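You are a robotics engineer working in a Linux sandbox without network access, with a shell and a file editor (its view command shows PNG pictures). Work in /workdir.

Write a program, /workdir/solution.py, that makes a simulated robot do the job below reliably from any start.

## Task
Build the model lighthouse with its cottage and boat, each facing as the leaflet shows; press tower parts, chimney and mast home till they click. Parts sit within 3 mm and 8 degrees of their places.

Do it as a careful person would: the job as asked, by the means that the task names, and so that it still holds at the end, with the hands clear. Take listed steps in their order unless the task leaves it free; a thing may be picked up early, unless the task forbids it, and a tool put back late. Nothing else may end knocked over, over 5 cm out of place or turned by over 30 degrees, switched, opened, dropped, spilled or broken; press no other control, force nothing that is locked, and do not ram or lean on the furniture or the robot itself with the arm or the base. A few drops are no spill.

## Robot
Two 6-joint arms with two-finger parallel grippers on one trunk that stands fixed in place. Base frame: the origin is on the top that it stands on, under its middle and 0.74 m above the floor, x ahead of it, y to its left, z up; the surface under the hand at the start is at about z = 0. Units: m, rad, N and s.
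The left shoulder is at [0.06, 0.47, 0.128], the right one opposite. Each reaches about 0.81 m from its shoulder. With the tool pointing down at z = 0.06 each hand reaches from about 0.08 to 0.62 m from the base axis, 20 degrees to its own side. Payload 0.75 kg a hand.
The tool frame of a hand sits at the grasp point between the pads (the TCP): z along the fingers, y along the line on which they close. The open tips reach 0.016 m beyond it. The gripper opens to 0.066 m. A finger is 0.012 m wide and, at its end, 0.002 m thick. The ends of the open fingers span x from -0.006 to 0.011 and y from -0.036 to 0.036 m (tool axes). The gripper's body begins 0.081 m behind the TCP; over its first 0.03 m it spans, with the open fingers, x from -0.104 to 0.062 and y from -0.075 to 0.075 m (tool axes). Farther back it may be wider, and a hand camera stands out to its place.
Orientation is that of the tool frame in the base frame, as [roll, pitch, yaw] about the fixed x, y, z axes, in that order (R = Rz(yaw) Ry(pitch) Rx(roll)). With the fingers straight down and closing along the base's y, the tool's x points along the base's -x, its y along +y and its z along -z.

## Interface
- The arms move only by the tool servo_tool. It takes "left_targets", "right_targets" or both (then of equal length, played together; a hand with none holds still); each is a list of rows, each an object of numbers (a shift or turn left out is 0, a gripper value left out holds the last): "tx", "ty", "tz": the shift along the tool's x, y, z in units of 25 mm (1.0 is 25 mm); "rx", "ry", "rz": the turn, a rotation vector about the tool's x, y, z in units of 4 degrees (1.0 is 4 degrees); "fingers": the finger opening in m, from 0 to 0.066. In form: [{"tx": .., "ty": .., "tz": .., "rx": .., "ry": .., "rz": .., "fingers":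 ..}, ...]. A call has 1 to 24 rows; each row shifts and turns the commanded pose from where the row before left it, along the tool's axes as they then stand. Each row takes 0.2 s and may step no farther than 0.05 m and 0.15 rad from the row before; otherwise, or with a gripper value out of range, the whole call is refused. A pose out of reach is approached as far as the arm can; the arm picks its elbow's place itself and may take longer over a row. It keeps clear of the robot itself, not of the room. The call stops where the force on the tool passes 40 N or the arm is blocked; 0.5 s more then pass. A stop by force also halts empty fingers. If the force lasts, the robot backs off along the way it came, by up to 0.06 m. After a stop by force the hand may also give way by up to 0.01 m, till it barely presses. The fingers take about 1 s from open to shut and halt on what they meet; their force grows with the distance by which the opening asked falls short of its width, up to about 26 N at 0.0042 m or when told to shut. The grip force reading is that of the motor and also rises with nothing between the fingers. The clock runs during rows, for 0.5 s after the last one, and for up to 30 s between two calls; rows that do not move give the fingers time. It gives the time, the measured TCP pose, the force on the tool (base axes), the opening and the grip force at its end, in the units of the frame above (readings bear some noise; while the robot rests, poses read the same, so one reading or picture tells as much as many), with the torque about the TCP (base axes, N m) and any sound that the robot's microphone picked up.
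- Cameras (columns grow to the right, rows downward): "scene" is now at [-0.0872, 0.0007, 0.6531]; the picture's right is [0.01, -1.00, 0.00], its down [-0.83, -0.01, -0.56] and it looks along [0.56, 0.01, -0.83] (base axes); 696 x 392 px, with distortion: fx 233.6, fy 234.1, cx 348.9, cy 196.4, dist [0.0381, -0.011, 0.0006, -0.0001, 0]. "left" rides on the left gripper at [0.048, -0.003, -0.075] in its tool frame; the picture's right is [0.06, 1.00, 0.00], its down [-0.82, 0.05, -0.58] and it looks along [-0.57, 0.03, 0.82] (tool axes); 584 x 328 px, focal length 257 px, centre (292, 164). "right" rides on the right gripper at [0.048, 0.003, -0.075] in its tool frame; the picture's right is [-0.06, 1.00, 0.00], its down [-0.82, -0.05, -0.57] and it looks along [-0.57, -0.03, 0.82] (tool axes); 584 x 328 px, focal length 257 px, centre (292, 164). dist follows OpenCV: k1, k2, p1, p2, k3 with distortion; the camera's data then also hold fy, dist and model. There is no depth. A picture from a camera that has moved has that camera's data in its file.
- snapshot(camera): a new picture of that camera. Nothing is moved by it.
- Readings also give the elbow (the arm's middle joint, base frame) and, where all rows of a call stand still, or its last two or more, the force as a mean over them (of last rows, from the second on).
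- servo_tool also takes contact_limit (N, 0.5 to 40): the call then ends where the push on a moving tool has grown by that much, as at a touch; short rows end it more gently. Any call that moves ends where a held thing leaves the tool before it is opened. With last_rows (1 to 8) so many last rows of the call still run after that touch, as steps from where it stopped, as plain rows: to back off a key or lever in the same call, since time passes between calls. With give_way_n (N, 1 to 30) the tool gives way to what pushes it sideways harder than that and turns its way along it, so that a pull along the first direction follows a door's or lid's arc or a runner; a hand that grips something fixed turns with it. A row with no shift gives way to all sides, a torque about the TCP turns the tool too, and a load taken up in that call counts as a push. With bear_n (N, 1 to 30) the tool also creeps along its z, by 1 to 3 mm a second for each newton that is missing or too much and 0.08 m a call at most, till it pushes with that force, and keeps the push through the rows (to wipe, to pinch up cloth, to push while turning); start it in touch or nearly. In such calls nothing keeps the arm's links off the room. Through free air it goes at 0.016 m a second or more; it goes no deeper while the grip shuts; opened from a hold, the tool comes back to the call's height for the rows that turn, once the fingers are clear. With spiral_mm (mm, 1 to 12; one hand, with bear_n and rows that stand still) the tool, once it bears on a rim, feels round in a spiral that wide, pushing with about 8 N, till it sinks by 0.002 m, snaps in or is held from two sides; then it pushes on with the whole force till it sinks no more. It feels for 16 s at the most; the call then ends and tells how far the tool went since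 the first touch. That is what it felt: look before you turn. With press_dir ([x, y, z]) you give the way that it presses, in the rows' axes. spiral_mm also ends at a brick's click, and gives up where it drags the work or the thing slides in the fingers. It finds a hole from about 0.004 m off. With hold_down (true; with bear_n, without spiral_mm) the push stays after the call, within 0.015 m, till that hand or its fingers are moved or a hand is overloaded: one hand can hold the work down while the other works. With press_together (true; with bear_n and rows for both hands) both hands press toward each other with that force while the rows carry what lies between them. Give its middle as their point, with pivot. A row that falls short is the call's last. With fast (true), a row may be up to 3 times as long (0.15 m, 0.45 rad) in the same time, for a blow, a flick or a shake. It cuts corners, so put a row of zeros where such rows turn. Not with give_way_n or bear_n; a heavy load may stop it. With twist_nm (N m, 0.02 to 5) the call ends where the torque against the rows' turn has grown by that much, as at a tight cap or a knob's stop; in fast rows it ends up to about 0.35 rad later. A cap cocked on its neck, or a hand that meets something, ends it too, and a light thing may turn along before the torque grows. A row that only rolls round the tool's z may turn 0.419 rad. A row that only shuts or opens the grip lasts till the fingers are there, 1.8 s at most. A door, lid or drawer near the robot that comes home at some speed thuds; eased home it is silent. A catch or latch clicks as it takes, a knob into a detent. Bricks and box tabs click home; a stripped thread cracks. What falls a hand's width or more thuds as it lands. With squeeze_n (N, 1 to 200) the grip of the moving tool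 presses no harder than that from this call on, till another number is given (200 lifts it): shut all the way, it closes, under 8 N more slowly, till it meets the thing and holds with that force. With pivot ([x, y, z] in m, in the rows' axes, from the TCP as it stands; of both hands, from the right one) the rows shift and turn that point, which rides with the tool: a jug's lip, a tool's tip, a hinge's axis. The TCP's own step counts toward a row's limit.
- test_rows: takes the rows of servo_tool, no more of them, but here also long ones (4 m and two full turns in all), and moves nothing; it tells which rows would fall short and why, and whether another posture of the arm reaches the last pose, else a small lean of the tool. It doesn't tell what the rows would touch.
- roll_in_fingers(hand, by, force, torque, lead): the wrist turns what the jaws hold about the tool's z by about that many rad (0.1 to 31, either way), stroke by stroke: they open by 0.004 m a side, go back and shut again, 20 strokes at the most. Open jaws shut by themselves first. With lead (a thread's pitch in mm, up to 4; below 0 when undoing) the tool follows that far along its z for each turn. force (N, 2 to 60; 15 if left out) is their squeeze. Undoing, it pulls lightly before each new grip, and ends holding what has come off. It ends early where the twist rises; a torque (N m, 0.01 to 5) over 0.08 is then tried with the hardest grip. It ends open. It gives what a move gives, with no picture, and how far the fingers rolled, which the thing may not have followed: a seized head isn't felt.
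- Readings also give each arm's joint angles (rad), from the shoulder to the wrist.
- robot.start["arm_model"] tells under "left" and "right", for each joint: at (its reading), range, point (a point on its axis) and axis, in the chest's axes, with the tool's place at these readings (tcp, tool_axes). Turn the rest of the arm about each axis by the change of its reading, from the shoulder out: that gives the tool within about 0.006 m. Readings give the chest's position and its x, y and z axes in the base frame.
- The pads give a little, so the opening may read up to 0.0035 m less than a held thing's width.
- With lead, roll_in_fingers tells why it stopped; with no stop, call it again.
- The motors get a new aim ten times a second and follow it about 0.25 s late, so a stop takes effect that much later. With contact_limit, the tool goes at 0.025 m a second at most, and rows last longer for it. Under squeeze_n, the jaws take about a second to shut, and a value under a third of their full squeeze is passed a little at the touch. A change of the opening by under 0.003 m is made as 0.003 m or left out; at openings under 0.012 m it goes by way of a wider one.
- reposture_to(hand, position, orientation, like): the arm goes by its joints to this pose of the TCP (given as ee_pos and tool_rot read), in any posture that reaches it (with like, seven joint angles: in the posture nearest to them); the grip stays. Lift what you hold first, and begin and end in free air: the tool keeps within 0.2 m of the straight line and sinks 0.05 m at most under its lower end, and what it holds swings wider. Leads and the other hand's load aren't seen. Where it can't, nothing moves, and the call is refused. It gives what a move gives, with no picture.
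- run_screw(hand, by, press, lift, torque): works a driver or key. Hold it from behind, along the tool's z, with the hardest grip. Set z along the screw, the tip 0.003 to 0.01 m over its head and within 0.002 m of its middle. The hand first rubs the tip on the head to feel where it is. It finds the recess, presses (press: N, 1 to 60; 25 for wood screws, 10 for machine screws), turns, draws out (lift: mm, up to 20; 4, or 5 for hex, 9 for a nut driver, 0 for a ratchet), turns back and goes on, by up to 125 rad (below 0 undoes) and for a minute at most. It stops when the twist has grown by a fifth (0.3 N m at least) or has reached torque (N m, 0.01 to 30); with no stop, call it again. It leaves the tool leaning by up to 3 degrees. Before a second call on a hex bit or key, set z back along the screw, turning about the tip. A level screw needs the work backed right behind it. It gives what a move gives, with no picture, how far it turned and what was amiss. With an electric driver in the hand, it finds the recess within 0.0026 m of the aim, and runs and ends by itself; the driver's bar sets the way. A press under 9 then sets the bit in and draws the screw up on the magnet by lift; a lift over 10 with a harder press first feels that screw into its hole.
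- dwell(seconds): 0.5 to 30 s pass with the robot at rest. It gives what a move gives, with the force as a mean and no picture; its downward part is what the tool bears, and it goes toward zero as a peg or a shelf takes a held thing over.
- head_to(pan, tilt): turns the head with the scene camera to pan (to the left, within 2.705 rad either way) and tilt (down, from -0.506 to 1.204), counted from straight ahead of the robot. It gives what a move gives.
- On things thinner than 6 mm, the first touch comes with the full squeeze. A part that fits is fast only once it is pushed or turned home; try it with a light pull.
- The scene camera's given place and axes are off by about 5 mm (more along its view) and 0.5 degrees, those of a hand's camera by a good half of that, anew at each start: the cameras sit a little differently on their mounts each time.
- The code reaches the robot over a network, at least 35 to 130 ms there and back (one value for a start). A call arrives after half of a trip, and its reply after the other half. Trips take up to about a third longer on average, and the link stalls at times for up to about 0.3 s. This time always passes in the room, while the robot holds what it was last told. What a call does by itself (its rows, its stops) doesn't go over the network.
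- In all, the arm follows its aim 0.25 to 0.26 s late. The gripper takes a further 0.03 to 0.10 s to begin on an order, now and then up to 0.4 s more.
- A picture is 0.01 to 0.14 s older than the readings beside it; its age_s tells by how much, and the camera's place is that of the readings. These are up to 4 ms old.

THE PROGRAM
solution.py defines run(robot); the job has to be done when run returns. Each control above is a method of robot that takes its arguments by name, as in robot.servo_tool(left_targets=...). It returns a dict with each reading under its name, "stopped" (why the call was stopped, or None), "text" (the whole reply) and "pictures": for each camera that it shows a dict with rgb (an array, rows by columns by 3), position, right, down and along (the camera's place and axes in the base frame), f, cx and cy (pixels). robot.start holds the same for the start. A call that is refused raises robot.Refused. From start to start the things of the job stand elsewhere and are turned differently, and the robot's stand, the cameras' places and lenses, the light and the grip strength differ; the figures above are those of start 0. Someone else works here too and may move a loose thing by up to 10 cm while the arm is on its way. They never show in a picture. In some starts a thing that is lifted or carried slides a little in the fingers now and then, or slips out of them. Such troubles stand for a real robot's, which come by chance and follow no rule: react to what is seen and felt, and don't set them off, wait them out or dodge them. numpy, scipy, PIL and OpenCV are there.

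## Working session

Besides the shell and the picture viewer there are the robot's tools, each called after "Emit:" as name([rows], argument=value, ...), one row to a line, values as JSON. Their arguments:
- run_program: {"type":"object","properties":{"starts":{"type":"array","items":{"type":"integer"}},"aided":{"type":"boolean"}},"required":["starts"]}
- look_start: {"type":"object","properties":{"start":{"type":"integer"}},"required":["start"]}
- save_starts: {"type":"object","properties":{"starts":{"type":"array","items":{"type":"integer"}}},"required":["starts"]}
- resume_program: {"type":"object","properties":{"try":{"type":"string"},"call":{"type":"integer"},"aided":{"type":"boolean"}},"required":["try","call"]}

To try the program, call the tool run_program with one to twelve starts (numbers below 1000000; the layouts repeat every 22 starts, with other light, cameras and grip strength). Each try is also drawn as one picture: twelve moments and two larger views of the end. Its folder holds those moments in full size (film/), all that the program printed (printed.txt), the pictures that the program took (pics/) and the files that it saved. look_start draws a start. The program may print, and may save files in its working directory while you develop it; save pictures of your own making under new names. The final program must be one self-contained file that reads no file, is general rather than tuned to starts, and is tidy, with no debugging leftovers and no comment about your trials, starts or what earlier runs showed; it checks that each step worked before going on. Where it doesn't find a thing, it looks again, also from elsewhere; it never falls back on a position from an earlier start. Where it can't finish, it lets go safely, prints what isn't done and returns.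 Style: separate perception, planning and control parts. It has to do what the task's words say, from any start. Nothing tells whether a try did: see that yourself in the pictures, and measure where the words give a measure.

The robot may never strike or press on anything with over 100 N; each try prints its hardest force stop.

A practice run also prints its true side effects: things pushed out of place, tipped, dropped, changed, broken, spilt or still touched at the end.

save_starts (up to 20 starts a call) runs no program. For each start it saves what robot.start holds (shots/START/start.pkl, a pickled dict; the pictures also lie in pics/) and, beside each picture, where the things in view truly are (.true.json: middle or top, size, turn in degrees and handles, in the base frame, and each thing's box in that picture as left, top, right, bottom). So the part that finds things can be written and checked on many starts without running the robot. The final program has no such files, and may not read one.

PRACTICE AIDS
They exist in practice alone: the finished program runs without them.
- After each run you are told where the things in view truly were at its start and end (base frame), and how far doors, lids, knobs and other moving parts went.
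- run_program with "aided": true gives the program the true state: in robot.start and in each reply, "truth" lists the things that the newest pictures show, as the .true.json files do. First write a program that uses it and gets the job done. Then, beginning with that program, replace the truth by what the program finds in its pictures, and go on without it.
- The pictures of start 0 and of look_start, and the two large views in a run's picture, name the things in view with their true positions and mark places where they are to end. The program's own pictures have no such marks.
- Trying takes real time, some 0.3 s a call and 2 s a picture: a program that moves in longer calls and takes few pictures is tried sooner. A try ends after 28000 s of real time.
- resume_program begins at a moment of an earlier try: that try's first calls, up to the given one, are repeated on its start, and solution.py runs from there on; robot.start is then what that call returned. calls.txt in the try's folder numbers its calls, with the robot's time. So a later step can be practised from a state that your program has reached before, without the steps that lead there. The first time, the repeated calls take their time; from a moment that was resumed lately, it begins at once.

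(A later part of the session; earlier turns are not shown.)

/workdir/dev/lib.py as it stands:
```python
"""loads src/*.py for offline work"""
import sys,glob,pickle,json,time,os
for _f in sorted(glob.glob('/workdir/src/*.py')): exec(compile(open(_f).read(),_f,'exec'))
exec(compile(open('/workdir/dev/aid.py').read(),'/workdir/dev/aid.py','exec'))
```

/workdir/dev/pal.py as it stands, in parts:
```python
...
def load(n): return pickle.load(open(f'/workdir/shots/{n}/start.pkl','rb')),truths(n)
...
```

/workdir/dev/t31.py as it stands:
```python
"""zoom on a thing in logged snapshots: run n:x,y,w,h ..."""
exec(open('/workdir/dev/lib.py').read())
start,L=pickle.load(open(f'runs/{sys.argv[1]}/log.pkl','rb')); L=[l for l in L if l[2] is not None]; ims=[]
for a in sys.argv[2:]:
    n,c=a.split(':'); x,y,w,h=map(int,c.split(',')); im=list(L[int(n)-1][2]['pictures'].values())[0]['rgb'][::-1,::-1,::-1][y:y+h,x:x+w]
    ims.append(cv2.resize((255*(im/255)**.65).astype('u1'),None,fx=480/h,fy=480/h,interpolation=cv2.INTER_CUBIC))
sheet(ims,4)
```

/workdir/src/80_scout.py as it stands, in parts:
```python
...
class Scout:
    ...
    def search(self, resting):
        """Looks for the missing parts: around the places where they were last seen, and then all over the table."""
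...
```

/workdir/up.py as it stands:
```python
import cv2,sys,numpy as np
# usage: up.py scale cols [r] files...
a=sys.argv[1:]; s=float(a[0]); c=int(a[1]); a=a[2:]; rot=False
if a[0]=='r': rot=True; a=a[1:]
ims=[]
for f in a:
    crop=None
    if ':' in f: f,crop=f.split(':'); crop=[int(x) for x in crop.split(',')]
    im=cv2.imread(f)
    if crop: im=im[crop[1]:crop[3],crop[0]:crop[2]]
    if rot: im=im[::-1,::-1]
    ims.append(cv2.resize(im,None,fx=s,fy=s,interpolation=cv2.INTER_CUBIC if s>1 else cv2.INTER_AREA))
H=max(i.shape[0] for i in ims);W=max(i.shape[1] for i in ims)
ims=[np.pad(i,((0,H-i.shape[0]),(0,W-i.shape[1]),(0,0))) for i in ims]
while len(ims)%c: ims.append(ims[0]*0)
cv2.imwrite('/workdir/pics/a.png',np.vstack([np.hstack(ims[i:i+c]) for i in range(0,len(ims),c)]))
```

```bash
cd /workdir && python3 dev/sm.py 029_start5 2>&1 | cut -c1-200; cat > dev/t40.py <<'E'
"""every press in one line: force:rel z/opening"""
import glob,re,sys
for d in [d for a in sys.argv[1:] for d in sorted(glob.glob('/workdir/runs/'+a+'*'))]:
    print('#',d.split('/')[-1]); cur=''
    for l in open(d+'/log.txt'):
        t=l.split()
        if t and t[0]=='==' and t[2] in('pick','fit'):
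            m=re.search(r'(pick|fit) (.*) (left|right) .*lean (-?\d+)',l); part=''.join(x[0] for x in m[2].split()) if ' ' in m[2] else m[2]; lean=m[4]
        if t and t[0]=='!!' and cur: cur+=' '+t[2]
        if len(t)>1 and t[0].isdigit() and t[1][:5]=='press' and 'rel' in l:
            if not cur: cur='%s %s l%s'%(t[0],part,lean); z0=None
            z=float(l[l.index('rel[')+4:].split(']')[0].split()[2]); z0=z if z0 is None else z0
            cur+=' %s:%.1f'%(t[1][5:],z-z0)
        if t and t[0]=='pressed':
            if re.search(r' (18|2\d|3\d|4\d):',cur) or 'snap' not in cur and ' 12:' in cur: print(cur)
            cur=''
E
python3 dev/t40.py 029
```

```text
# 029_start5
  2 survey_table  
  38 examine gallery   0.57 0.60 True err[-0.6 -0.7 0.2] tilt 0/0
  45 examine glass   0.68 True err[-0.6 -0.6 0.2] tilt 0/0
  48 examine foot   0.79 m-0 0.70 m396 True err[-0.1 -1.4 0.6] yaw 0 tilt 0/0
  55 foot R15 > 15 x1 p21  snap [-0.3 -0.1 0.3 | -0.1 -0.2 0.0]
  113 wrr R20 > 20 x1 p21  holde@120:.30 snap [-0.2 -0.1 -0.5 | 0.0 -0.4 0.0]
  172 wwr R20 > 20 x1 p15  holde@176:.39 holde@183:.26 holde@188:.30 snap [-0.1 -0.0 0.3 | -0.4 0.3 -0.0]
  232 nrr R25 > 25 x1 p6  holde@236:.35 holde@239:.29 holde@243:.24! snap [-0.2 -0.1 -0.4 | 0.3 -0.6 0.0]
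  289 nwr R30 > 30 x1 p27  beaco@300:.26 [0.1 -0.0 0.6 | -0.4 0.4 -0.0] owed 1
  359 press again nwr 30  
  359 nwr R30 x0 p21  snap [0.0 0.0 0.2 | -0.1 0.3 -0.0]
  397 gallery R30 > 30 x1 p15  [0.3 0.3 0.2 | 0.2 -0.4 0.0] owed 1
  457 press again gallery 30  
  457 gallery R35 x0 p15  [0.1 0.3 0.2 | 0.1 -0.1 0.0] owed 1
  494 press again gallery 33  
  494 gallery R35 x0 p21  snap pop snap [0.1 0.1 -0.3 | 0.3 -0.1 -0.0]
  529 beacon R35 > 33 x1 p0  NOSIT[0.4 -2.0 3.6 | 2.2 -3.6 0.0] [T581 the beacon doesn't sit in its place]
  581 back off  
  582 inspect beacon   True [-1.5 -3.2 5.3 | 0.8 -1.6 -0.0] NOSIT[-1.5 -3.2 5.3 | 0.8 -1.6 -0.0]
  589 beacon R47 > 46 x1 p0  pop [-0.5 0.1 -0.7 | 0.4 -0.7 -0.0] owed 1
  644 press again wrr 30  
  644 wrr R-65 x0 p15  snap [-0.3 -1.1 -0.9 | -0.7 0.1 -0.0]
  681 glass R40 > 39 x3 p27  pop snap [-0.2 -0.3 -0.1 | 0.0 0.2 -0.0] owed 1
  781 press again wrr 30  
  781 wrr R-65 x0 p18  snap [-0.2 -1.1 -0.7 | -0.6 -0.0 -0.0]
  819 dome R35 > 34 x1 p27  pop snap [-0.1 0.0 -0.5 | 0.2 -0.2 0.0] owed 1
  888 press again wrr 30  
  888 wrr R-65 x0 p15  snap [-0.0 -0.7 -0.8 | 0.1 -0.2 0.0]
  921 examine cottage   0.74 m645 True err[-0.6 0.0 -1.0] yaw -0 tilt 0/0
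  926 cottage L30 > 31 x1 p9  wwr@956:.35 [-0.3 0.3 0.0 | 0.2 0.1 -0.4]
  980 examine roof   0.53 0.62 m13760 True err[-0.8 0.8 -0.5] yaw 0 tilt 0/0
  988 roof L30 > 30 x1 p9  cotta@1029:.29 [-0.3 0.2 -0.1 | 0.2 -0.1 -0.7]
  1045 examine chimney   0.81 0.83 True err[-0.4 1.0 -1.1] tilt 90/90
  1052 chimney L35 > DOWN 35  
  1105 examine chimney   0.80 0.80 True err[-0.9 0.7 -0.0] tilt 90/90
  1113 chimney L-45 > 45 x1 p15  snap [0.3 0.1 0.4 | 0.1 -0.4 -0.0]
  1173 examine boat   0.74 m3591 True err[-0.3 0.7 -0.7] yaw -0 tilt 0/0
  1177 boat L20 > DOWN 20  
  1230 examine boat   0.69 m4288 True err[-0.7 0.9 -0.8] yaw 0 tilt 0/0
  1234 boat L45 > 45 x1 p9  NOSIT[-0.3 0.6 5.3 | 8.5 -0.1 -0.3] [T1293 the boat doesn't sit in its place]
  1293 back off  
  1294 inspect boat   True [-0.2 -0.2 4.9 | 8.1 0.1 -0.2] NOSIT[-0.2 -0.2 4.9 | 8.1 0.1 -0.2]
  1301 boat L47 > 55 x1 p9  NOSIT[-0.3 -0.6 5.4 | 8.3 -0.3 0.0] [T1363 the boat doesn't sit in its place]
  1363 back off  
  1364 inspect boat   True [-0.2 -1.7 5.0 | 8.1 -0.4 0.2] NOSIT[-0.2 -1.7 5.0 | 8.1 -0.4 0.2]
  1371 boat L29 > 33 x1 p9  [0.1 1.6 -0.7 | -0.1 -0.6 0.4]
  1422 wheelhouse L50 > 50 x1 p9  [-0.1 -0.1 0.1 | -0.7 0.1 0.2]
  1476 mast L25 > 25 x1 p21  [0.1 -0.1 0.8 | 0.1 0.2 -0.0] owed 1
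  1531 press again mast 30  
  1531 mast L30 x0 p24  [0.4 0.0 1.0 | -0.0 0.2 -0.0] owed 1
  1567 press again mast 33  
  1567 mast L30 x0 p21  snap [0.2 0.2 0.3 | -0.4 -0.1 -0.0]
  1605 review  
# 029_start1
141 wrr l20 3:0.0 3:-0.3 6:-0.4 9:-0.4 12:-0.5 15:-0.4 snap 18:-0.5
697 glass l50 3:0.0 6:-0.3 9:-0.3 snap 12:-1.4 15:-1.5 18:-1.6 21:-2.5 24:-2.6 27:-2.5
993 chimney l50 3:0.0 3:-0.2 6:0.0 9:-0.1 12:-0.2 15:-0.8 18:-1.4 21:-1.4 24:-1.3 27:-1.4
1034 chimney l20 3:0.0 6:0.0 9:0.0 12:0.2 15:0.2 18:0.2 21:0.1 24:0.2 27:0.2 30:0.2
1071 chimney l20 3:0.0 6:0.1 9:0.1 12:0.1 15:0.1 18:0.1 21:0.1 24:-0.2 27:-0.2 30:-0.3 33:-0.5
1256 mast l26 3:0.0 6:-0.1 9:-0.2 12:-0.2 15:-0.3 18:-0.3 snap 21:-1.3
# 029_start2
214 wwr l20 3:0.0 3:-0.1 6:-0.1 9:-0.3 12:-0.4 15:-0.5 18:-0.6 snap 21:-1.7
507 glass l29 3:0.0 6:-0.2 9:-0.2 12:-0.3 15:-0.5 snap 18:-1.2
758 chimney l58 3:0.0 3:0.0 6:-0.2 9:-0.5 12:-0.9 15:-1.3 18:-1.5 21:-1.5 24:-1.6 27:-1.5
# 029_start3
249 wwr l35 3:0.0 3:0.0 6:-0.3 9:-0.3 12:-0.4 15:-0.4 18:-0.5 21:-0.6 24:-0.8 27:-0.8
319 nrr l25 3:0.0 6:0.0 9:-0.1 12:-0.1 15:-0.2 18:-0.2 21:-0.3 24:-0.3 snap 27:-0.5
388 nwr l30 3:0.0 6:0.0 9:-0.2 12:-0.2 15:-0.7 18:-2.5
422 nwr l30 3:0.0 6:0.0 9:-0.1 12:0.0 15:-0.1 18:-0.2 21:-0.2 24:-0.2 27:-0.1 30:-0.2
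463 nwr l30 3:0.0 6:-0.1 9:-0.2 12:-0.1 15:-0.1 18:-0.1 21:-0.2 24:-0.3 27:-0.5 30:-0.9 pop 33:-1.6
503 foot l65 3:0.0 6:-0.1 9:0.0 12:0.0 15:0.0 18:0.0 21:0.1 24:0.1 27:0.1 30:0.0 33:0.1
# 029_start5
97 foot l15 3:0.0 3:0.0 6:-0.2 9:-0.3 12:-0.3 15:-0.4 18:-0.5 snap 21:-1.5
155 wrr l20 3:0.0 3:-1.9 3:-1.9 6:-2.7 9:-2.8 12:-2.9 15:-3.0 18:-3.0 snap 21:-4.2
342 nwr l30 3:0.0 6:-0.2 9:-0.2 12:-0.3 15:-0.3 18:-0.3 21:-0.4 24:-0.6 27:-0.8
382 nwr l30 3:0.0 6:-0.1 9:-0.2 12:-0.3 15:-0.4 18:-0.6 snap 21:-1.2
443 gallery l30 3:0.0 6:-0.2 9:-0.2 12:-0.4 15:-3.7 15:-6.8
480 gallery l35 3:0.0 6:-0.2 9:-0.2 12:-0.3 15:-2.3 15:-10.5
514 gallery l35 3:0.0 6:-0.2 9:-0.2 12:-0.3 15:-0.9 18:-1.0 snap 21:-9.2
764 glass l39 3:0.0 6:-0.1 9:-0.2 12:-0.3 15:-0.5 snap 18:-1.3 21:-1.3 24:-1.3 27:-1.4
805 wrr l-65 3:0.0 6:-0.1 9:-0.1 12:-0.1 15:-0.1 snap 18:-0.1
870 dome l34 3:0.0 6:0.0 9:-0.1 12:0.0 15:-0.1 18:0.0 18:0.0 21:-0.1 24:-0.2 snap 27:-1.4
1516 mast l25 3:0.0 6:-0.3 9:-0.3 12:-0.4 15:-0.6 18:-0.7 21:-4.5
1551 mast l30 3:0.0 6:-0.2 9:-0.2 12:-0.2 15:-0.3 18:-0.3 21:-1.2 24:-2.6
1590 mast l30 3:0.0 6:-0.3 9:-0.4 12:-0.4 15:-0.6 18:-1.0 snap 21:-2.0
```

```bash
cd /workdir && cat dev/t35.py; python3 dev/t33.py 029_start3 612 702 | cut -c1-130 | sed 's/f wrr wwr nrr nwr+[12] //' | awk '{printf "%s\n",$0}' | grep -v "creep\|cmd" | head -80
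```

```text
exec(open('/workdir/dev/lib.py').read())
run,a,b=sys.argv[1],int(sys.argv[2]),int(sys.argv[3])
start,L=pickle.load(open(f'/workdir/runs/{run}/log.pkl','rb')); L=[l for l in L if l[2] is not None]
n0=None
for l in open(f'/workdir/runs/{run}/log.txt'):
    t=l.split()
    if n0 is None and t[0]=='==': n0=int(t[1]); n0=0 if n0<5 else n0
last=None
for i,(n,kw,r) in list(enumerate(L,n0))[:b-n0]:
    T={TRUE.get(t['name']):t for t in r.get('truth') or []}
    if i+1<a: continue
    s=' '.join('%s(%s)'%(''.join(x[0] for x in k.name.split()),','.join('%g'%round(v*1000,2) for v in T[k.name]['centre'])) for k in PARTS[:6] if k.name in T)
    if s!=last or r.get('heard'): print(i+1,s,r.get('heard') or '')
    last=s
if len(sys.argv)>4: print(T['foot'],T['wide red ring'],r.keys())
613 snap | g+2 
617 snap | g+2 
618 lower0  [1.5 1.3 6.4] L -3 -7 -2 1 | g+2 b+10/9 
619 lower0  [1.6 1.2 5.4] L -3 -7 -1 1 | g+2 b+10/9 
620 lower0  [1.7 1.3 4.4] L -1 -12 -1 8 | g+2 b+8/9 
621 lower0  [1.8 1.3 4.4] L -2 -12 -1 8 | g+2 b+8/9 
622 lower3  [1.3 1.0 4.3] L 1 -8 0 0 | g+1 b+8/8 
623 lower6  [1.7 1.3 4.3] L 5 -2 -1 2 | g+2 b+8/8 
624 lower9  [2.2 1.8 4.3] L 11 1 -2 9 | g+1 b+8/9 
625 lift    [-0.5 -0.7 5.8] L -29 -7 -3 -1 | g+2 b+10/8 
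626 lift    [-1.2 -1.1 8.5] L -33 -3 -1 -7 | g+2 b+12/8 
627 lift    [-2.0 -1.7 13.6] L -33 -5 -1 -6 | g+2 
628 lower0  [-0.6 -1.1 11.3] L -7 -5 -1 -4 | g+2 
629 lower0  [-0.2 -0.3 10.3] L -4 -4 0 -3 | g+2 b+14/9 
630 lower0  [0.2 -0.4 9.4] L -1 -9 -1 3 | g+2 b+12/9 
631 lower0  [0.2 -0.4 9.4] L -1 -9 -1 4 | g+2 b+12/9 
632 lower3  [-0.6 -1.2 4.5] L -3 -8 0 -5 | g+2 b+8/8 
633 lower0  [-0.5 -1.1 4.5] L -2 -7 0 -5 | g+2 b+8/8 
634 lower3  [0.1 -0.3 4.5] L 1 -8 -1 0 | f wrr wwr nrr nwr+1/1 g+1/1 b+8/8 
635 lower6  [0.5 -0.3 4.5] L 6 -2 0 2 | f wrr wwr nrr nwr+1/1 g+1/1 b+8/8 
636 lower9  [0.5 -0.1 4.3] L 9 4 -2 1 | f wrr wwr nrr nwr+1/1 g+1/1 b+8/8 
637 lift    [-0.7 -1.1 7.3] L -31 -1 -1 -6 | g+2 b+12/8 
638 lift    [-1.1 -1.6 7.8] L -36 0 -1 -10 | g+2 b+12/8 
639 lift    [-2.0 -2.5 12.8] L -32 -3 -3 -9 | g+2 
640 lower0  [-1.0 -1.1 13.5] L -2 -5 -1 -1 | g+2 
641 lower3  [-2.1 -1.1 6.7] L -6 -6 -3 -8 | g+2 b+10/8 
642 lower0  [-1.4 -0.4 6.7] L -2 -7 -5 -2 | g+2 b+10/8 
643 lower3  [-1.0 -0.0 4.5] L 0 -12 -1 4 | g+2 b+8/8 
644 lower0  [-0.9 -0.0 4.5] L -2 -11 -1 4 | g+2 b+8/8 
645 lower3  [-1.1 -0.1 4.3] L 0 -7 0 -2 | g+1 b+8/8 
646 lower6  [-0.7 0.2 4.3] L 5 0 -1 0 | g+2 b+8/8 
647 lower9  [-0.2 0.4 4.5] L 11 3 -2 4 | g+1 b+8/8 
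648 lift    [-2.3 -1.7 6.8] L -31 0 6 -13 | g+2 b+10/7 
649 lift    [-2.2 -1.6 9.6] L -32 0 6 -9 | g+2 b+14/8 
653 snap | g+2 
657 snap | g+2 
658 lower0  [-1.0 -1.2 8.2] L -10 3 -2 -10 | g+2 b+10/7 
659 lower0  [-0.0 -0.6 7.1] L -5 5 -2 -8 | g+1 b+8/7 
660 lower0  [0.1 -0.4 7.0] L -3 7 -2 -10 | g+1 b+8/7 
661 lower3  [0.5 0.1 7.4] L 2 8 -1 -7 | f wrr wwr nrr nwr+1/1 g+1/2 b+8/7 
662 lower6  [0.8 0.5 7.3] L 6 11 -2 -1 | f wrr wwr nrr nwr+1/2 g/2 b+8/7 
663 lower9  [1.4 0.6 7.1] L 10 17 -3 0 | f wrr wwr nrr nwr+1/2 g/2 b+8/7 
664 lift    [-1.9 -1.9 6.9] L -30 5 0 -8 | f wrr wwr nrr nwr+1/2 g+1/2 b+8/6 
665 lift    [-2.5 -2.5 7.0] L -36 5 0 -13 | g+2 b+8/6 
666 lift    [-2.8 -3.6 10.9] L -36 6 0 -15 | g+2 b+12/6 
667 lower0  [-1.0 -2.3 10.2] L -2 0 0 -3 | g+2 b+12/7 
668 lower3  [-1.2 -1.6 7.1] L -2 0 0 -7 | g+2 b+8/7 
669 lower0  [-0.8 -1.4 7.2] L -2 0 0 -4 | g+2 b+8/7 
670 lower3  [-0.7 -1.4 7.0] L 0 6 2 -11 | g+1 b+8/7 
671 lower6  [-0.3 -1.0 6.9] L 6 9 0 -5 | f wrr wwr nrr nwr+1/1 g+1/1 b+8/7 
672 lower9  [-0.3 -0.8 6.8] L 11 14 0 -2 | f wrr wwr nrr nwr+1/1 g+1/1 b+8/7 
673 lift    [-1.6 -0.8 7.0] L -36 8 -4 -15 | f wrr wwr nrr nwr+1/1 g+1/1 b+8/6 
674 lift    [-1.7 -0.9 7.0] L -36 7 -4 -15 | g+2 b+8/6 
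675 lift    [-2.2 -1.3 12.2] L -32 3 -5 -9 | g+2 b+14/7 
676 lower0  [-2.6 -0.2 10.8] L -3 0 2 -7 | g+2 b+12/7 
677 lower0  [-2.7 0.0 10.3] L -2 0 2 -7 | g+2 b+12/7 
678 lower3  [-1.7 0.4 7.5] L -1 -3 0 -4 | g+2 b+8/7 
679 lower0  [-1.7 0.4 7.5] L -2 -3 0 -4 | g+2 b+8/7 
680 lower3  [-1.8 0.7 7.2] L 2 -3 -4 -3 | g+2 b+8/7 
681 lower6  [-1.2 0.7 7.2] L 5 2 1 -1 | g+1 b+8/7 
682 lower9  [-1.4 1.3 7.0] L 11 7 -1 1 | g+1 b+8/7 
683 lift    [-2.4 -0.8 7.1] L -36 4 -3 -14 | f wrr wwr nrr nwr+1/2 g+1/2 b+8/6 
684 lift    [-2.4 -0.9 7.1] L -36 4 -3 -14 | f wrr wwr nrr nwr+1/2 g+1/2 b+8/6 
685 lift    [-2.7 -1.1 13.1] L -33 3 -4 -10 | g+2 
689 snap | g+2 
693 snap | g+2 
694 lower0  [-2.2 -0.0 4.2] L -11 0 -3 -10 | g+2 b+8/2 
696 grip    L -19 -2 1 -8 | g+2 b+10 
701 serv | g+2 b+10 
702 snap | g+2 b+10 
```

```bash
cd /workdir && awk '/== 581 pick/,/== 702/' runs/029_start3/log.txt | grep "look\|==\|grip" | cut -c1-170; ls runs/029_start3/v0[56]*.jpg runs/029_start3/v0702.jpg | tail -16 | tr '\n' ' '
```

```text
== 581 pick beacon right exact w15 lean 35 at [ 0.638 -0.325  0.036] q [ 0.15  0.65  1.38  0.53  0.67 -0.88]
    582 grip e[-0.6 -0.9 -2.3] lag -1 -37 -4 0 -8 -2 F 2 2 -5 op 30.8 
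  look 585 r islan 0.68 st 0.92 beaco 0.74  err[-1.1 -3.5 -0.8] tilt 0/0
  look 588 r st 0.97 beaco 0.65  err[-1.1 -3.5 -0.8] tilt 0/0
  look 592 r st 0.94 beaco 0.69  err[-1.0 -3.4 -0.9] tilt 0/0
  look 597 r st 0.99 beaco 0.65  err[-0.9 -3.4 -0.9] tilt 0/0
    599 grip e[-0.3 -0.9 1.2] lag 0 -2 -6 8 -1 -10 F -4 -1 4 op 13.7 
  look 605 r beaco 0.79  err[3.0 0.8 -2.2] tilt 1/2
== 605 fit beacon right exact w15 lean 32 at [ 0.492 -0.088  0.253] q [ 0.71  0.42  1.01  0.05  1.18 -0.06]
  look 608 r beaco 0.72 galle 0.75  err[3.7 3.2 -3.3] tilt 3/1
  look 613 r beaco 0.72 galle 0.76  err[3.0 3.4 -2.1] tilt 2/12
  look 617 r beaco 0.66 galle 0.73  err[4.5 5.1 -3.3] tilt 9/10
  look 653 r beaco 0.73 galle 0.77  err[2.6 3.1 -2.9] tilt 1/8
  look 657 r beaco 0.69 galle 0.71  err[0.7 1.4 -0.4] tilt 8/15
  look 689 r beaco 0.74 galle 0.75  err[2.3 2.6 -3.1] tilt 7/6
  look 693 r beaco 0.63 galle 0.77  err[2.9 2.9 -2.7] tilt 1/0
    696 grip e[-0.7 -0.5 0.4] lag 0 -19 -2 1 -8 -1 F -2 -1 -0 op 23.5 
  look 702 r galle 0.81 beaco 0.57  err[4.5 3.7 -7.3] tilt 0/1
== 702 pick glass right exact w31 lean 35 at [ 0.443 -0.317  0.034] q [ 0.14  0.25  2.09  0.91  0.73 -1.75]
runs/029_start3/v0558.jpg runs/029_start3/v0564.jpg runs/029_start3/v0581.jpg runs/029_start3/v0585.jpg runs/029_start3/v0588.jpg runs/029_start3/v0592.jpg runs/029_start3/v0597.jpg runs/029_start3/v0605.jpg runs/029_start3/v0608.jpg runs/029_start3/v0613.jpg runs/029_start3/v0617.jpg runs/029_start3/v0653.jpg runs/029_start3/v0657.jpg runs/029_start3/v0689.jpg runs/029_start3/v0693.jpg runs/029_start3/v0702.jpg 
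```

```bash
cd /workdir && R=runs/029_start3; python3 up.py 1.0 4 $R/v0597.jpg:280,20,640,420 $R/v0605.jpg:280,20,640,420 $R/v0608.jpg:280,20,640,420 $R/v0613.jpg:280,20,640,420 $R/v0617.jpg:280,20,640,420 $R/v0657.jpg:280,20,640,420 $R/v0693.jpg:280,20,640,420 $R/v0702.jpg:280,20,640,420
```

```text
(no output)
```

View /workdir/pics/a.png

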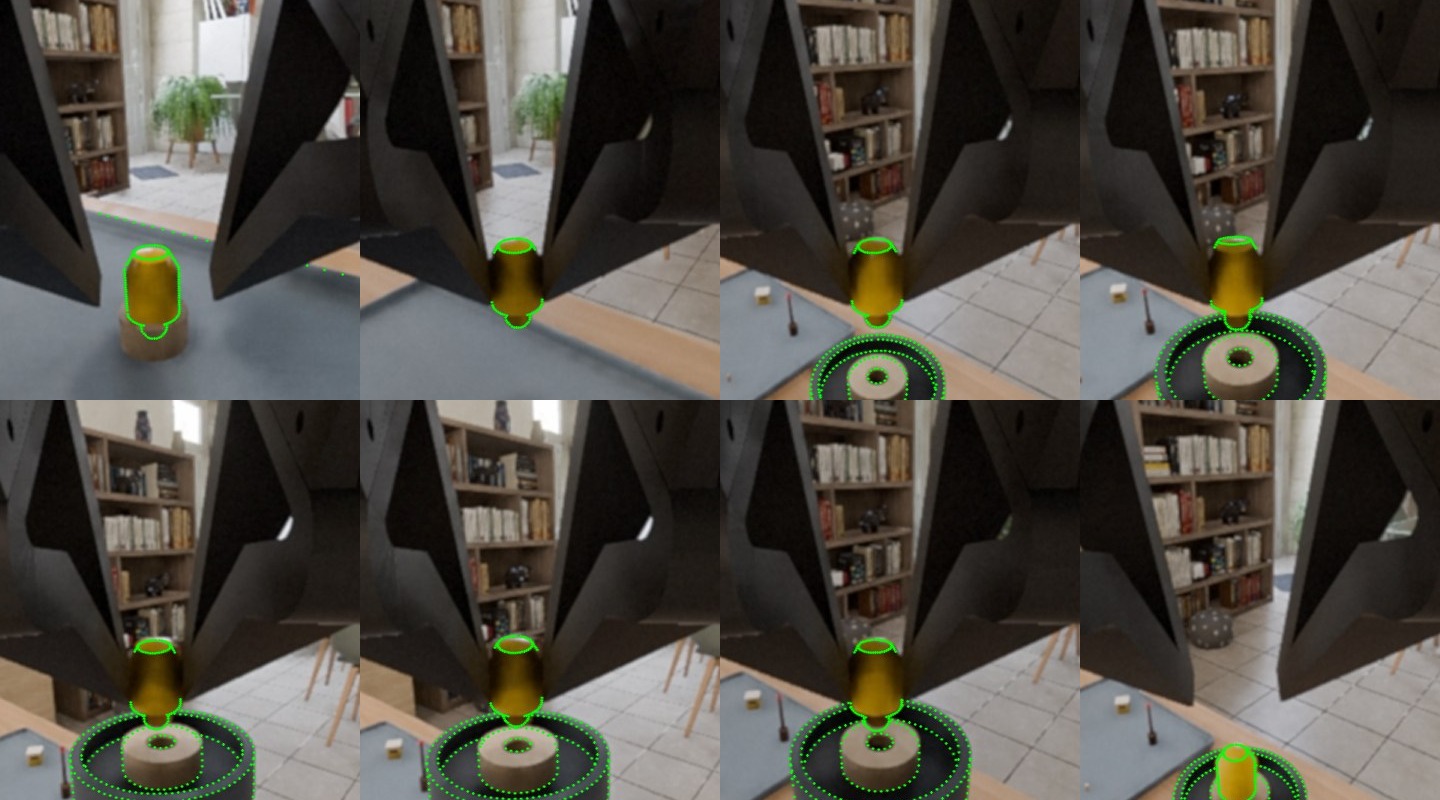

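```bash
cd /workdir && sed -n 1,308p src/40_vision.py | sed -n '75,308p'
```

```text
    def likeness(self):
        """For each material and pixel, how much more the pixel looks like it than like the bare ground (0 to 1)."""
        if "likeness" not in self.maps:
            odds = np.array([likelihood(self.tones(), material) for material in range(len(MATERIALS))], "f4")
            ground = odds[:3].sum(0) - odds * (np.arange(len(odds)) < 3)[:, None, None]
            self.maps["likeness"] = (odds / (odds + ground + 1e-6)).astype("f2")
        return self.maps["likeness"]

    def cover(self, clouds, margin=0):
        """The pixels inside the convex hulls of clouds of points."""
        covered = np.zeros(self.usable.shape, "u1")
        for cloud in clouds:
            seen = apply(inverse(self.pose), cloud)
            if seen[:, 2].max() > 0.02:
                pixels = self.project(np.c_[seen[:, :2], np.maximum(seen[:, 2], 0.005)])
                cv2.fillConvexPoly(covered, cv2.convexHull(np.rint(pixels).astype("i4")), 1)
        return cv2.dilate(covered, np.ones((2 * margin + 1,) * 2, "u1")) > 0

    def cast(self, bodies, pixels):
        """Depth, index of the body and material that each pixel shows."""
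        rays, to_camera = self.rays(pixels), inverse(self.pose)
        depth, which, paint = np.full(len(rays), 9.0), np.full(len(rays), -1), np.zeros(len(rays), int)
        for index, (mesh, pose) in enumerate(bodies):
            corners, chosen = apply(to_camera @ pose, mesh.corners), np.arange(len(rays))
            if corners[:, 2].min() > 0.005:
                box = self.project(corners)
                chosen = np.flatnonzero(((pixels >= box.min(0)) & (pixels <= box.max(0))).all(1))
            if not len(chosen) or corners[:, 2].max() < 0.005:
                continue
            facing = np.flatnonzero((mesh.normals @ (to_camera @ pose)[:3, :3].T * corners[mesh.faces[:, 0]]).sum(1) < 0)
            if not len(facing):
                continue
            triangles = corners[mesh.faces[facing].T]
            walls = np.cross(triangles, np.roll(triangles, -1, 0))
            sides = rays[chosen] @ np.swapaxes(walls, 1, 2)
            volume = (walls[0] * triangles[2]).sum(1)
            hits = np.where(sides.max(0) <= 0, volume / np.minimum(sides.sum(0), -1e-20), 9.0)
            first, nearest = hits.argmin(1), hits.min(1)
            nearer = nearest < depth[chosen]
            hit = chosen[nearer]
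            depth[hit], which[hit], paint[hit] = nearest[nearer], index, mesh.paint[facing[first[nearer]]]
        return depth, which, paint

    def outline(self, bodies, most=160):
        """Points on the visible edges of the first body, or None."""
        mesh, pose = bodies[0]
        relative = inverse(self.pose) @ pose
        corners = apply(relative, mesh.corners)
        facing = ((mesh.normals @ relative[:3, :3].T * corners[mesh.faces[:, 0]]).sum(1) < 0)[mesh.sides]
        shown = np.flatnonzero(((facing[:, 0] != facing[:, 1]) | (mesh.crease & facing[:, 0]))
                               & (corners[mesh.edges][..., 2].max(1) > 0.02))
        if not len(shown):
            return None
        start, end = corners[mesh.edges[shown].T]
        lengths = norm(np.cross(unit(start), unit(end))) * self.focal
        total = np.r_[0, np.cumsum(lengths)]
        gap = np.clip(total[-1] / most / 1.5, 1.5, 9)
        marks = np.arange(gap / 2, total[-1], gap)
        edge = np.searchsorted(total, marks) - 1
        points = start[edge] + (end - start)[edge] * ((marks - total[edge]) / lengths[edge])[:, None]
        inside = (points[:, 2] > 0.02) & self.lookup(self.usable, self.project(points))
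        points, edge = points[inside], edge[inside]
        pixels = self.project(points)
        normals = unit(self.project(points + unit(end - start)[edge] * 1e-4) - pixels)[:, ::-1] * (-1, 1)
        depth, which, paint = (found.reshape(3, -1) for found in self.cast(
            bodies, np.vstack([pixels, pixels - 1.2 * normals, pixels + 1.2 * normals])))
        sharp = (np.abs(depth[1] - depth[2]) > 0.006) | facing[shown[edge]].all(1)
        distinct = (paint[1] != paint[2]) | (sharp & (not mesh.soft))
        keep = (depth[0] > points[:, 2] - 0.0008) & (which[1:] == 0).any(0) & distinct
        if keep.sum() < 8:
            return None
        off = np.abs(depth[1:] - points[:, 2])
        flip = (which[1] != 0) | ((which[2] == 0) & (off[1] < off[0]))
        return Outline(apply(inverse(relative), points[keep]), np.where(flip[:, None], -normals, normals)[keep],
                       mesh.turned[shown[edge]][keep], gap * keep.sum() / total[-1] * (1 + 2 * mesh.soft), gap)

    def find_edges(self, pixels, outline, reach):
        """For each pixel, how far along its normal the edge lies in the picture, and how clear it is."""
        steps = np.arange(-reach - 1, reach + 1.01, 0.5)
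        line = pixels[:, None] + outline.normals[:, None] * steps[:, None]
        along = outline.normals[:, None, ::-1] * (1, -1)
        colours = (self.colours(line) + self.colours(line + along) + self.colours(line - along)) / 3
        strength = contrast(colours[:, 2:] - colours[:, :-2], colours[:, 1:-1])
        peak = ((strength[:, 1:-1] >= strength[:, :-2]) & (strength[:, 1:-1] > strength[:, 2:])
                & self.lookup(self.usable, line[:, 2:-2]))
        steps = steps[2:-2]
        merit = peak * np.tanh(strength[:, 1:-1] / 0.25) * np.exp(-0.5 * (steps / (0.7 * reach)) ** 2)
        best, rows = merit.argmax(1), np.arange(len(pixels))
        before, top, after = (strength[rows, best + k] for k in range(3))
        offsets = steps[best] + 0.25 * (before - after) / np.minimum(before - 2 * top + after, -1e-6)
        weights = (merit.max(1) > 0) * np.clip((top - 0.03) / 0.1, 0, 1)
        return np.where(weights > 0, offsets, 0), weights

    def sensitivity(self, pose, outline, direction=None):
        """How far an outline's pixels move along their normals, or a given direction, when the body's pose is nudged."""
        normals = outline.normals if direction is None else np.tile(direction, (len(outline.points), 1))
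        arms, axis = outline.points @ pose[:3, :3].T, pose[:3, 2]
        seen = apply(inverse(self.pose), arms + pose[:3, 3])
        push = np.c_[normals, -(normals * seen[:, :2]).sum(1) / seen[:, 2]] * self.focal / seen[:, 2:]
        push = push @ self.pose[:3, :3].T
        twist = np.cross(arms, push)
        return np.c_[push, twist - np.outer(twist @ axis * outline.turned, axis)]

    def bias(self, mesh, pose, outline):
        """The covariance of the error that all edges of one fit share, as they are blurred and drawn roughly."""
        middle = apply(pose, outline.points).mean(0)
        sight = middle - self.pose[:3, 3]
        distance, size = norm(sight), norm(outline.points - outline.points.mean(0)).mean()
        slip = 0.2 * distance / self.focal + (1 if mesh.soft else 0.1) * MM
        covariance = spread(slip, slip / size)
        covariance[:3, :3] += np.outer(sight, sight) * (slip / size) ** 2
        back = lever(pose[:3, 3] - middle)
        return back @ covariance @ back.T


def likelihood(tones, material):
    """How likely tones are for a material (an index, or one for each tone); the tails are heavy."""
    entry = np.array(list(PALETTE.values()), "f4")[material]
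    distance = (((tones - entry[..., :3]) / entry[..., 3:]) ** 2).sum(-1)
    return (1 + distance / 8) ** -5.5 / entry[..., 3:].prod(-1)


def in_workspace(points):
    return (np.abs(points[..., :2] - WORKSPACE[0]) < WORKSPACE[1]).all(-1)


def ground_grid(step):
    (x, y), (depth, width) = WORKSPACE
    return np.mgrid[x - depth:x + depth:step, y - width:y + width:step, 0:1].reshape(3, -1).T


def contrast(change, colour):
    """The size of a change of colour relative to the brightness; a change of hue counts more than one of shade."""
    shade = (change * unit(colour + 12)).sum(-1) ** 2
    return np.sqrt(0.5 * shade + 4 * np.maximum((change ** 2).sum(-1) - shade, 0)) / (colour.mean(-1) + 30)


@dataclass
class Outline:
    points: np.ndarray      # in the body's frame
    normals: np.ndarray     # in the picture, outward
    turned: np.ndarray      # whether a point's edge stays where it is when the body turns about its axis
    share: float            # how much of the body's edges is in sight
    gap: float              # pixels from point to point


@dataclass
class Fit:
    pose: np.ndarray
    information: np.ndarray
    quality: float
    outline: Outline


def interior(view, bodies, count=300):
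    """A grid of the usable pixels that show the first body, with their materials and the area that each stands for."""
    box = view.pixels(apply(bodies[0][1], bodies[0][0].hull))
    low, high = np.clip(box.min(0), 0, view.size), np.clip(box.max(0), 0, view.size)
    step = max(np.sqrt(np.prod(high - low) / count), 1)
    pixels = np.mgrid[low[0]:high[0]:step, low[1]:high[1]:step].reshape(2, -1).T
    pixels = pixels[view.lookup(view.usable, pixels)]
    _, which, paint = view.cast(bodies, pixels)
    return pixels[which == 0], paint[which == 0], step ** 2


def colour_match(view, bodies):
    pixels, paint, _ = interior(view, bodies)
    index = np.clip(np.rint(pixels), 0, view.size - 1).astype(int)
    return view.likeness()[paint, index[:, 1], index[:, 0]].astype(float).sum() / (len(paint) + 1)


def refine(view, bodies, expected, prior, reaches=(5, 3.5, 2.5, 2)):
    """Fits the first body to the edges near it; prior is the covariance of its pose about the expected one."""
    (mesh, pose), others = bodies[0], list(bodies[1:])
    stiffness = np.linalg.inv(prior)
    outline = None
    for stage, reach in enumerate(reaches):
        if stage % 2 == 0:
            outline = view.outline([(mesh, pose)] + others)
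            if outline is None:
                return None
        pixels = view.pixels(apply(pose, outline.points))
        offsets, clear = view.find_edges(pixels, outline, reach)
        goals = (pixels * outline.normals).sum(1) + offsets
        for _ in range(3):
            misses = goals - (view.pixels(apply(pose, outline.points)) * outline.normals).sum(1)
            matrix = view.sensitivity(pose, outline)
            weights = clear / (1 + (misses / (0.3 * reach)) ** 2) * min(outline.gap / 3, 1.5)
            information = matrix.T @ (matrix * weights[:, None])
            pose = nudge(pose, np.linalg.solve(information + stiffness,
                                               matrix.T @ (weights * misses) + stiffness @ difference(expected, pose)))
    return Fit(pose, information, float(np.mean(clear * np.exp(-0.5 * (misses / 0.9) ** 2))), outline)


def slide(view, pose, outline, prior, span):
    """Slides the outline over the picture; gives the best score and the pose that goes with it."""
    pick = np.linspace(0, len(outline.points) - 1, min(len(outline.points), 70)).astype(int)
    points, normals = outline.points[pick], outline.normals[pick]
    pixels = view.pixels(apply(pose, points))
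    matrices = [view.sensitivity(pose, outline, axis)[pick] for axis in np.eye(2)]
    mean = np.array([matrix.mean(0) for matrix in matrices])
    blur = mean @ prior @ mean.T + np.eye(2)
    marks = np.arange(-span, span + 1, 2 if span > 12 else 1)
    shifts = np.stack(np.meshgrid(marks, marks), -1).reshape(-1, 2)
    distance = (shifts @ np.linalg.inv(blur) * shifts).sum(1)
    shifts, distance = shifts[distance < 16], distance[distance < 16]
    index = np.clip(np.rint(pixels).astype(int) + shifts[:, None], 0, view.size - 1)
    direction = np.rint(np.arctan2(normals[:, 1], normals[:, 0]) * 8 / np.pi).astype(int) % 8
    scores = view.slopes()[index[..., 1], index[..., 0], direction].mean(1) - 0.004 * distance
    best, matrix = scores.argmax(), np.vstack(matrices)
    step = np.linalg.solve(matrix.T @ matrix + np.linalg.inv(prior), matrix.T @ np.repeat(shifts[best], len(points)))
    return scores[best], nudge(pose, step)


def register(view, bodies, prior, outline):
    """Fits the first body, searching as widely as the prior asks."""
    mesh, expected = bodies[0]
    matrix = view.sensitivity(expected, outline)
    doubt = np.sqrt(np.percentile((matrix @ prior * matrix).sum(1), 90))
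    if doubt < 1.8:
        return refine(view, bodies, expected, prior)
    moves = np.array([view.sensitivity(expected, outline, axis) for axis in np.eye(2)])
    root = np.linalg.cholesky(prior)
    _, sizes, modes = np.linalg.svd((moves - moves.mean(1, keepdims=True)).reshape(-1, 6) @ root, full_matrices=False)
    counts = np.minimum(np.rint(sizes[:2] / np.sqrt(len(matrix)) / 1.5), 4).astype(int)
    trials = []
    for a in np.linspace(-2, 2, 2 * counts[0] + 1) * (counts[0] > 0):
        for b in np.linspace(-2, 2, 2 * counts[1] + 1) * (counts[1] > 0):
            if a * a + b * b < 6:
                pose = nudge(expected, root @ (a * modes[0] + b * modes[1]))
                trials.append(slide(view, pose, outline, prior, int(min(3.5 * doubt + 2, 70))))
    trials.sort(key=lambda trial: -trial[0])
    fits = [refine(view, [(mesh, pose)] + list(bodies[1:]), expected, prior) for _, pose in trials[:3]]
    return max(filter(None, fits), key=lambda fit: fit.quality, default=None)
```

```bash
cd /workdir && python3 - <<'E'
import pickle
s,L=pickle.load(open('/workdir/runs/029_start3/log.pkl','rb'))
print([t for t in s['truth'] if 'beacon' in t['name'] or 'glass' in t['name'] or 'boat' in t['name']])
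E
python3 dev/t31.py 029_start3 597:250,160,90,100 605:245,160,90,100 617:245,160,90,100 693:245,160,90,100; cp pics/a.png /tmp/a1.png; grep "look.*beaco" runs/029_start2/log.txt | sed -n 1,40p | grep -v "glass\|dome" | tail -12 | cut -c1-120
```

```text
[{'name': 'model beacon', 'centre': [0.638, -0.317, 0.02], 'size': [0.015, 0.015, 0.026], 'yaw': 88.0, 'tilt': 0, 'foot_top_z': [0.007, 0.033]}, {'name': 'model fishing boat', 'centre': [0.548, 0.359, 0.018], 'size': [0.072, 0.028, 0.027], 'yaw': -2.0, 'tilt': 0, 'foot_top_z': [0.004, 0.031]}, {'name': 'lantern glass', 'centre': [0.438, -0.313, 0.023], 'size': [0.031, 0.031, 0.038], 'yaw': 88.0, 'tilt': 0, 'foot_top_z': [0.004, 0.042]}]
  look 298 r st 0.98 beaco 0.76 nwr 0.81  err[0.4 -2.5 0.2] tilt 0/0
  look 302 r beaco 0.65 nwr 0.87  err[0.4 -2.5 0.2] tilt 0/0
  look 307 r beaco 0.60 nwr 0.85  err[0.4 -2.5 0.2] tilt 0/0
  look 411 r st 0.83 beaco 0.73  err[1.0 -2.2 -0.8] tilt 0/0
  look 414 r st 0.89 beaco 0.76  err[1.0 -2.2 -0.8] tilt 0/0
  look 418 r st 0.97 beaco 0.74  err[1.0 -2.2 -0.8] tilt 0/0
  look 423 r beaco 0.73  err[1.1 -2.1 -0.9] tilt 0/0
  look 431 r beaco 0.74  err[1.6 -1.7 -0.6] tilt 1/1
  look 434 r beaco 0.77 galle 0.80  err[1.3 0.6 -1.2] tilt 2/1
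  look 439 r beaco 0.72 galle 0.81  err[1.3 1.3 -2.0] tilt 2/0
  look 443 r beaco 0.70 galle 0.79  err[0.6 1.3 -1.3] tilt 2/1
  look 452 r galle 0.83 beaco 0.76  err[-0.1 0.0 0.1] tilt 0/1
```

View /workdir/pics/a.png

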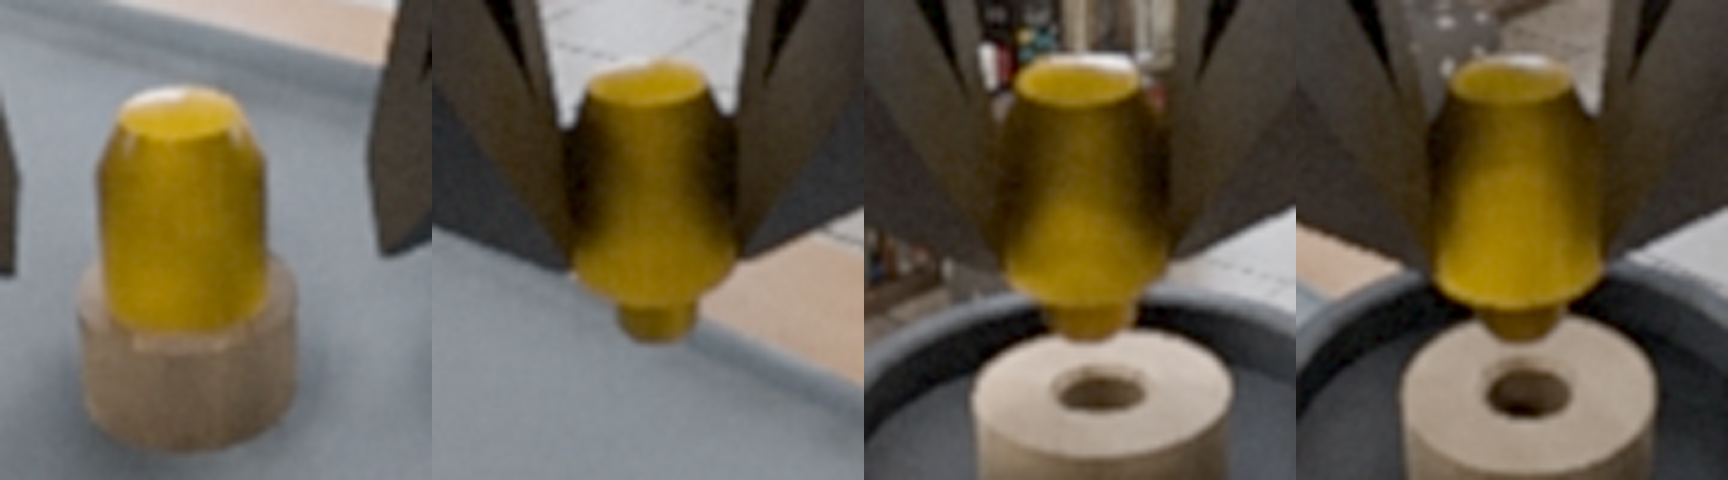

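```bash
cd /workdir && cat dev/replay.py; ls dev | tr '\n' ' '; sed -n 1,74p src/40_vision.py
```

```text
from lib import *
exec(open('/workdir/dev/x_spy.py').read())
class Replay:
    """plays a log back to the same code (calls must come in the same order)"""
    class Refused(Exception): pass
    def __init__(s,run):
        s.start,s.log=pickle.load(open(glob.glob(f'/workdir/runs/{run}/log.pkl')[0],'rb')); s.i=0
    def __getattr__(s,name):
        def call(**kw):
            if s.i>=len(s.log): raise EOFError
            n,_,r=s.log[s.i]; assert n==name,(s.i,n,name); s.i+=1
            if r is None: raise s.Refused()
            return r
        return call
def surveyed(run):
    """world and shots after the survey, rebuilt from a log whatever the order of its calls"""
    R=Replay(run); w=World(R.start); scenes=[]; shots=[]; T={TRUE[t['name']]:t for r in [R.start]+[r for _,_,r in R.log if r] for t in r.get('truth') or [] if t['name'] in TRUE}
    S=Scout(None,w,None)
    for n,kw,r in R.log:
        if r is None: continue
        if n!='snapshot':
            for s in SIDES: w.tools[s].note(joints_in(r,s)); w.openings[s]=r[s+'_opening']
        elif kw['camera']=='scene':
            v=View(r['pictures']['scene']); scenes.append(v)
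            if not w.knows('leaflet'): S.spot(v,KINDS['leaflet'],['leaflet'],lambda p:p[:,0]<.45); continue
            if not w.knows('island'): S.spot(v,KINDS['island'],['island'],in_workspace)
            S.spot(v,KINDS['tray'],['first tray','second tray'],lambda p:w.ground.firm(p,.05)); w.ground.survey(v,w.present(),w.things['island'].placed()[:3,3])
        else:
            sh=w.take(r['pictures'][kw['camera']],kw['camera']); shots.append(sh)
            for t in w.present():
                if t.kind.name in('island','tray'): w.sight(sh,t)
    return w,shots,scenes,T
def ground_picture(w,v):
    g=w.ground; P=np.pad(np.moveaxis(np.indices(g.shape),0,-1)*g.CELL+g.low,((0,0),(0,0),(0,1))); im=v.colours(v.pixels(P))[...,::-1].astype('u1').copy()
    im[(g.inland>0)&(g.inland<.008)]=(0,255,0); im[(g.room>0)&(g.room<.008)]=(0,0,255)
    for t in w.present():
        c=cv2.convexHull(np.array(g.cells(apply(t.placed(),t.kind.mesh.hull))).T[:,::-1].astype('i4')); cv2.polylines(im,[c],True,(255,255,0))
    return np.ascontiguousarray(im[::-1,::-1])
if __name__=='__main__':
    w,shots,scenes,T=surveyed(sys.argv[1])
    sheet([draw(s.view,w.bodies(),s=1) for s in shots]+[cv2.resize(ground_picture(w,scenes[-1]),None,fx=1.43,fy=1.43)],3)
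def cached(run):
    f=f'/tmp/sv_{run}.pkl'
    if not os.path.exists(f):
        d=surveyed(run)
        for v in [s.view for s in d[1]]+d[2]: v.maps={}
        pickle.dump(d,open(f,'wb'))
    d=pickle.load(open(f,'rb'))
    for t in d[0].things.values(): t.kind=KINDS[t.kind.name]
    return d
RUNS=[os.path.basename(r) for r in sorted(glob.glob('/workdir/runs/01[678]_*'),key=lambda r:int(r.split('start')[1]))]
__pycache__ aid.py ba.py cams.pkl ed.py ex.py fix0.pkl fix1.pkl fix10.pkl fix11.pkl fix2.pkl fix3.pkl fix4.pkl fix5.pkl fix6.pkl fix7.pkl fix8.pkl fix9.pkl lib.py lint.py objs.pkl pal.py par.json par.sh plot.py rect.py replay.py shapes.py sm.py t1.py t10.py t11.py t12.py t13.py t14.py t15.py t16.py t17.py t18.py t19.py t2.py t20.py t21.py t22.py t23.py t24.py t25.py t26.py t27.py t28.py t29.py t3.py t30.py t31.py t32.py t33.py t34.py t35.py t36.py t37.py t38.py t39.py t4.py t40.py t5.py t6.py t7.py t8.py t8b.py t9.py tk.py x1.py x2.py x3.py x4.py x5.py x6.py x7.py x8.py x9.py x_common.py x_spy.py x_trace.py # ======================================================================================
# Perception: pictures
# ======================================================================================

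WORKSPACE = np.array([(0.43, 0), (0.37, 0.62)])    # the middle and the half sizes of the ground that the arms work on


class View:
    """One picture, with the pose of its camera and the bodies (mesh, pose) that are expected in it."""

    def __init__(self, picture):
        rgb = np.asarray(picture["rgb"])
        self.focal, self.centre = picture["f"], np.array([picture["cx"], picture["cy"]]) - 0.5
        if "dist" in picture:
            lens = np.array([[self.focal, 0, self.centre[0]], [0, picture["fy"], self.centre[1]], [0, 0, 1]])
            ideal = lens.copy()
            ideal[1, 1] = self.focal
            rgb = cv2.undistort(rgb, lens, np.array(picture["dist"], float), None, ideal)
        self.image = cv2.GaussianBlur(rgb.astype("f4"), (0, 0), 0.6)
        self.size = np.array(rgb.shape[1::-1])
        axes = np.c_[picture["right"], picture["down"], picture["along"]]
        self.pose = frame(picture["position"], Rotation.from_matrix(axes).as_matrix())
        self.usable = np.pad(np.ones(self.size[::-1] - 6, bool), 3)
        self.maps = {}

    def project(self, seen):
        """Pixels of points in the camera's frame."""
        return seen[..., :2] / np.maximum(seen[..., 2:], 1e-4) * self.focal + self.centre

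    def pixels(self, points):
        return self.project(apply(inverse(self.pose), points))

    def rays(self, pixels):
        return np.concatenate([(pixels - self.centre) / self.focal, np.ones_like(pixels[..., :1])], -1)

    def lookup(self, table, pixels):
        index = np.clip(np.rint(pixels), 0, self.size - 1).astype(int)
        return table[index[..., 1], index[..., 0]]

    def colours(self, pixels):
        pixels = pixels.astype("f4")
        return cv2.remap(self.image, pixels[..., 0], pixels[..., 1], cv2.INTER_LINEAR, borderMode=cv2.BORDER_REPLICATE)

    def slopes(self):
        """For each of eight directions, how clear an edge runs across it at each pixel (0 to 1)."""
        if "slopes" not in self.maps:
            smooth = cv2.GaussianBlur(self.image, (0, 0), 0.8)
            across, down = (cv2.Sobel(smooth, -1, *order) / 8 for order in ((1, 0), (0, 1)))
            sizes = np.array([contrast(across * np.float32(np.cos(a)) + down * np.float32(np.sin(a)), smooth)
                              for a in np.arange(8) * np.pi / 8])
            clear = np.tanh(sizes / 0.07) * (sizes / (sizes.max(0) + 1e-6)) ** 3 * self.usable
            self.maps["slopes"] = np.moveaxis(clear, 0, -1).astype("f4")
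        return self.maps["slopes"]

    def ground(self, pixels):
        """Where the rays of pixels meet the table's plane."""
        rays = self.rays(pixels) @ self.pose[:3, :3].T
        return self.pose[:3, 3] - rays * (self.pose[2, 3] / np.minimum(rays[..., 2:], -1e-3))

    def tones(self):
        """The picture in the palette's terms, balanced so that the table and the trays have their usual colours."""
        if "tones" not in self.maps:
            logs = np.log(self.image + 8)
            tones = np.stack([logs[..., 0] - logs[..., 1], logs[..., 2] - logs[..., 1], logs.mean(-1)], -1)
            pixels = np.mgrid[:self.size[0]:4, :self.size[1]:4].reshape(2, -1).T
            pixels = pixels[in_workspace(self.ground(pixels)) & self.lookup(self.usable, pixels)]
            offsets = np.vstack([self.lookup(tones, pixels) - PALETTE[name][:3] for name in ("table", "tray")])
            cast = np.zeros(3)
            for width in (2, 1.5, 1, 1):
                weights = np.exp(-0.5 * (((offsets - cast) / (0.05, 0.05, 0.3) / width) ** 2).sum(1))
                cast = weights @ offsets / (weights.sum() + 5)
            self.maps["tones"] = (tones - cast).astype("f4")
        return self.maps["tones"]
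```

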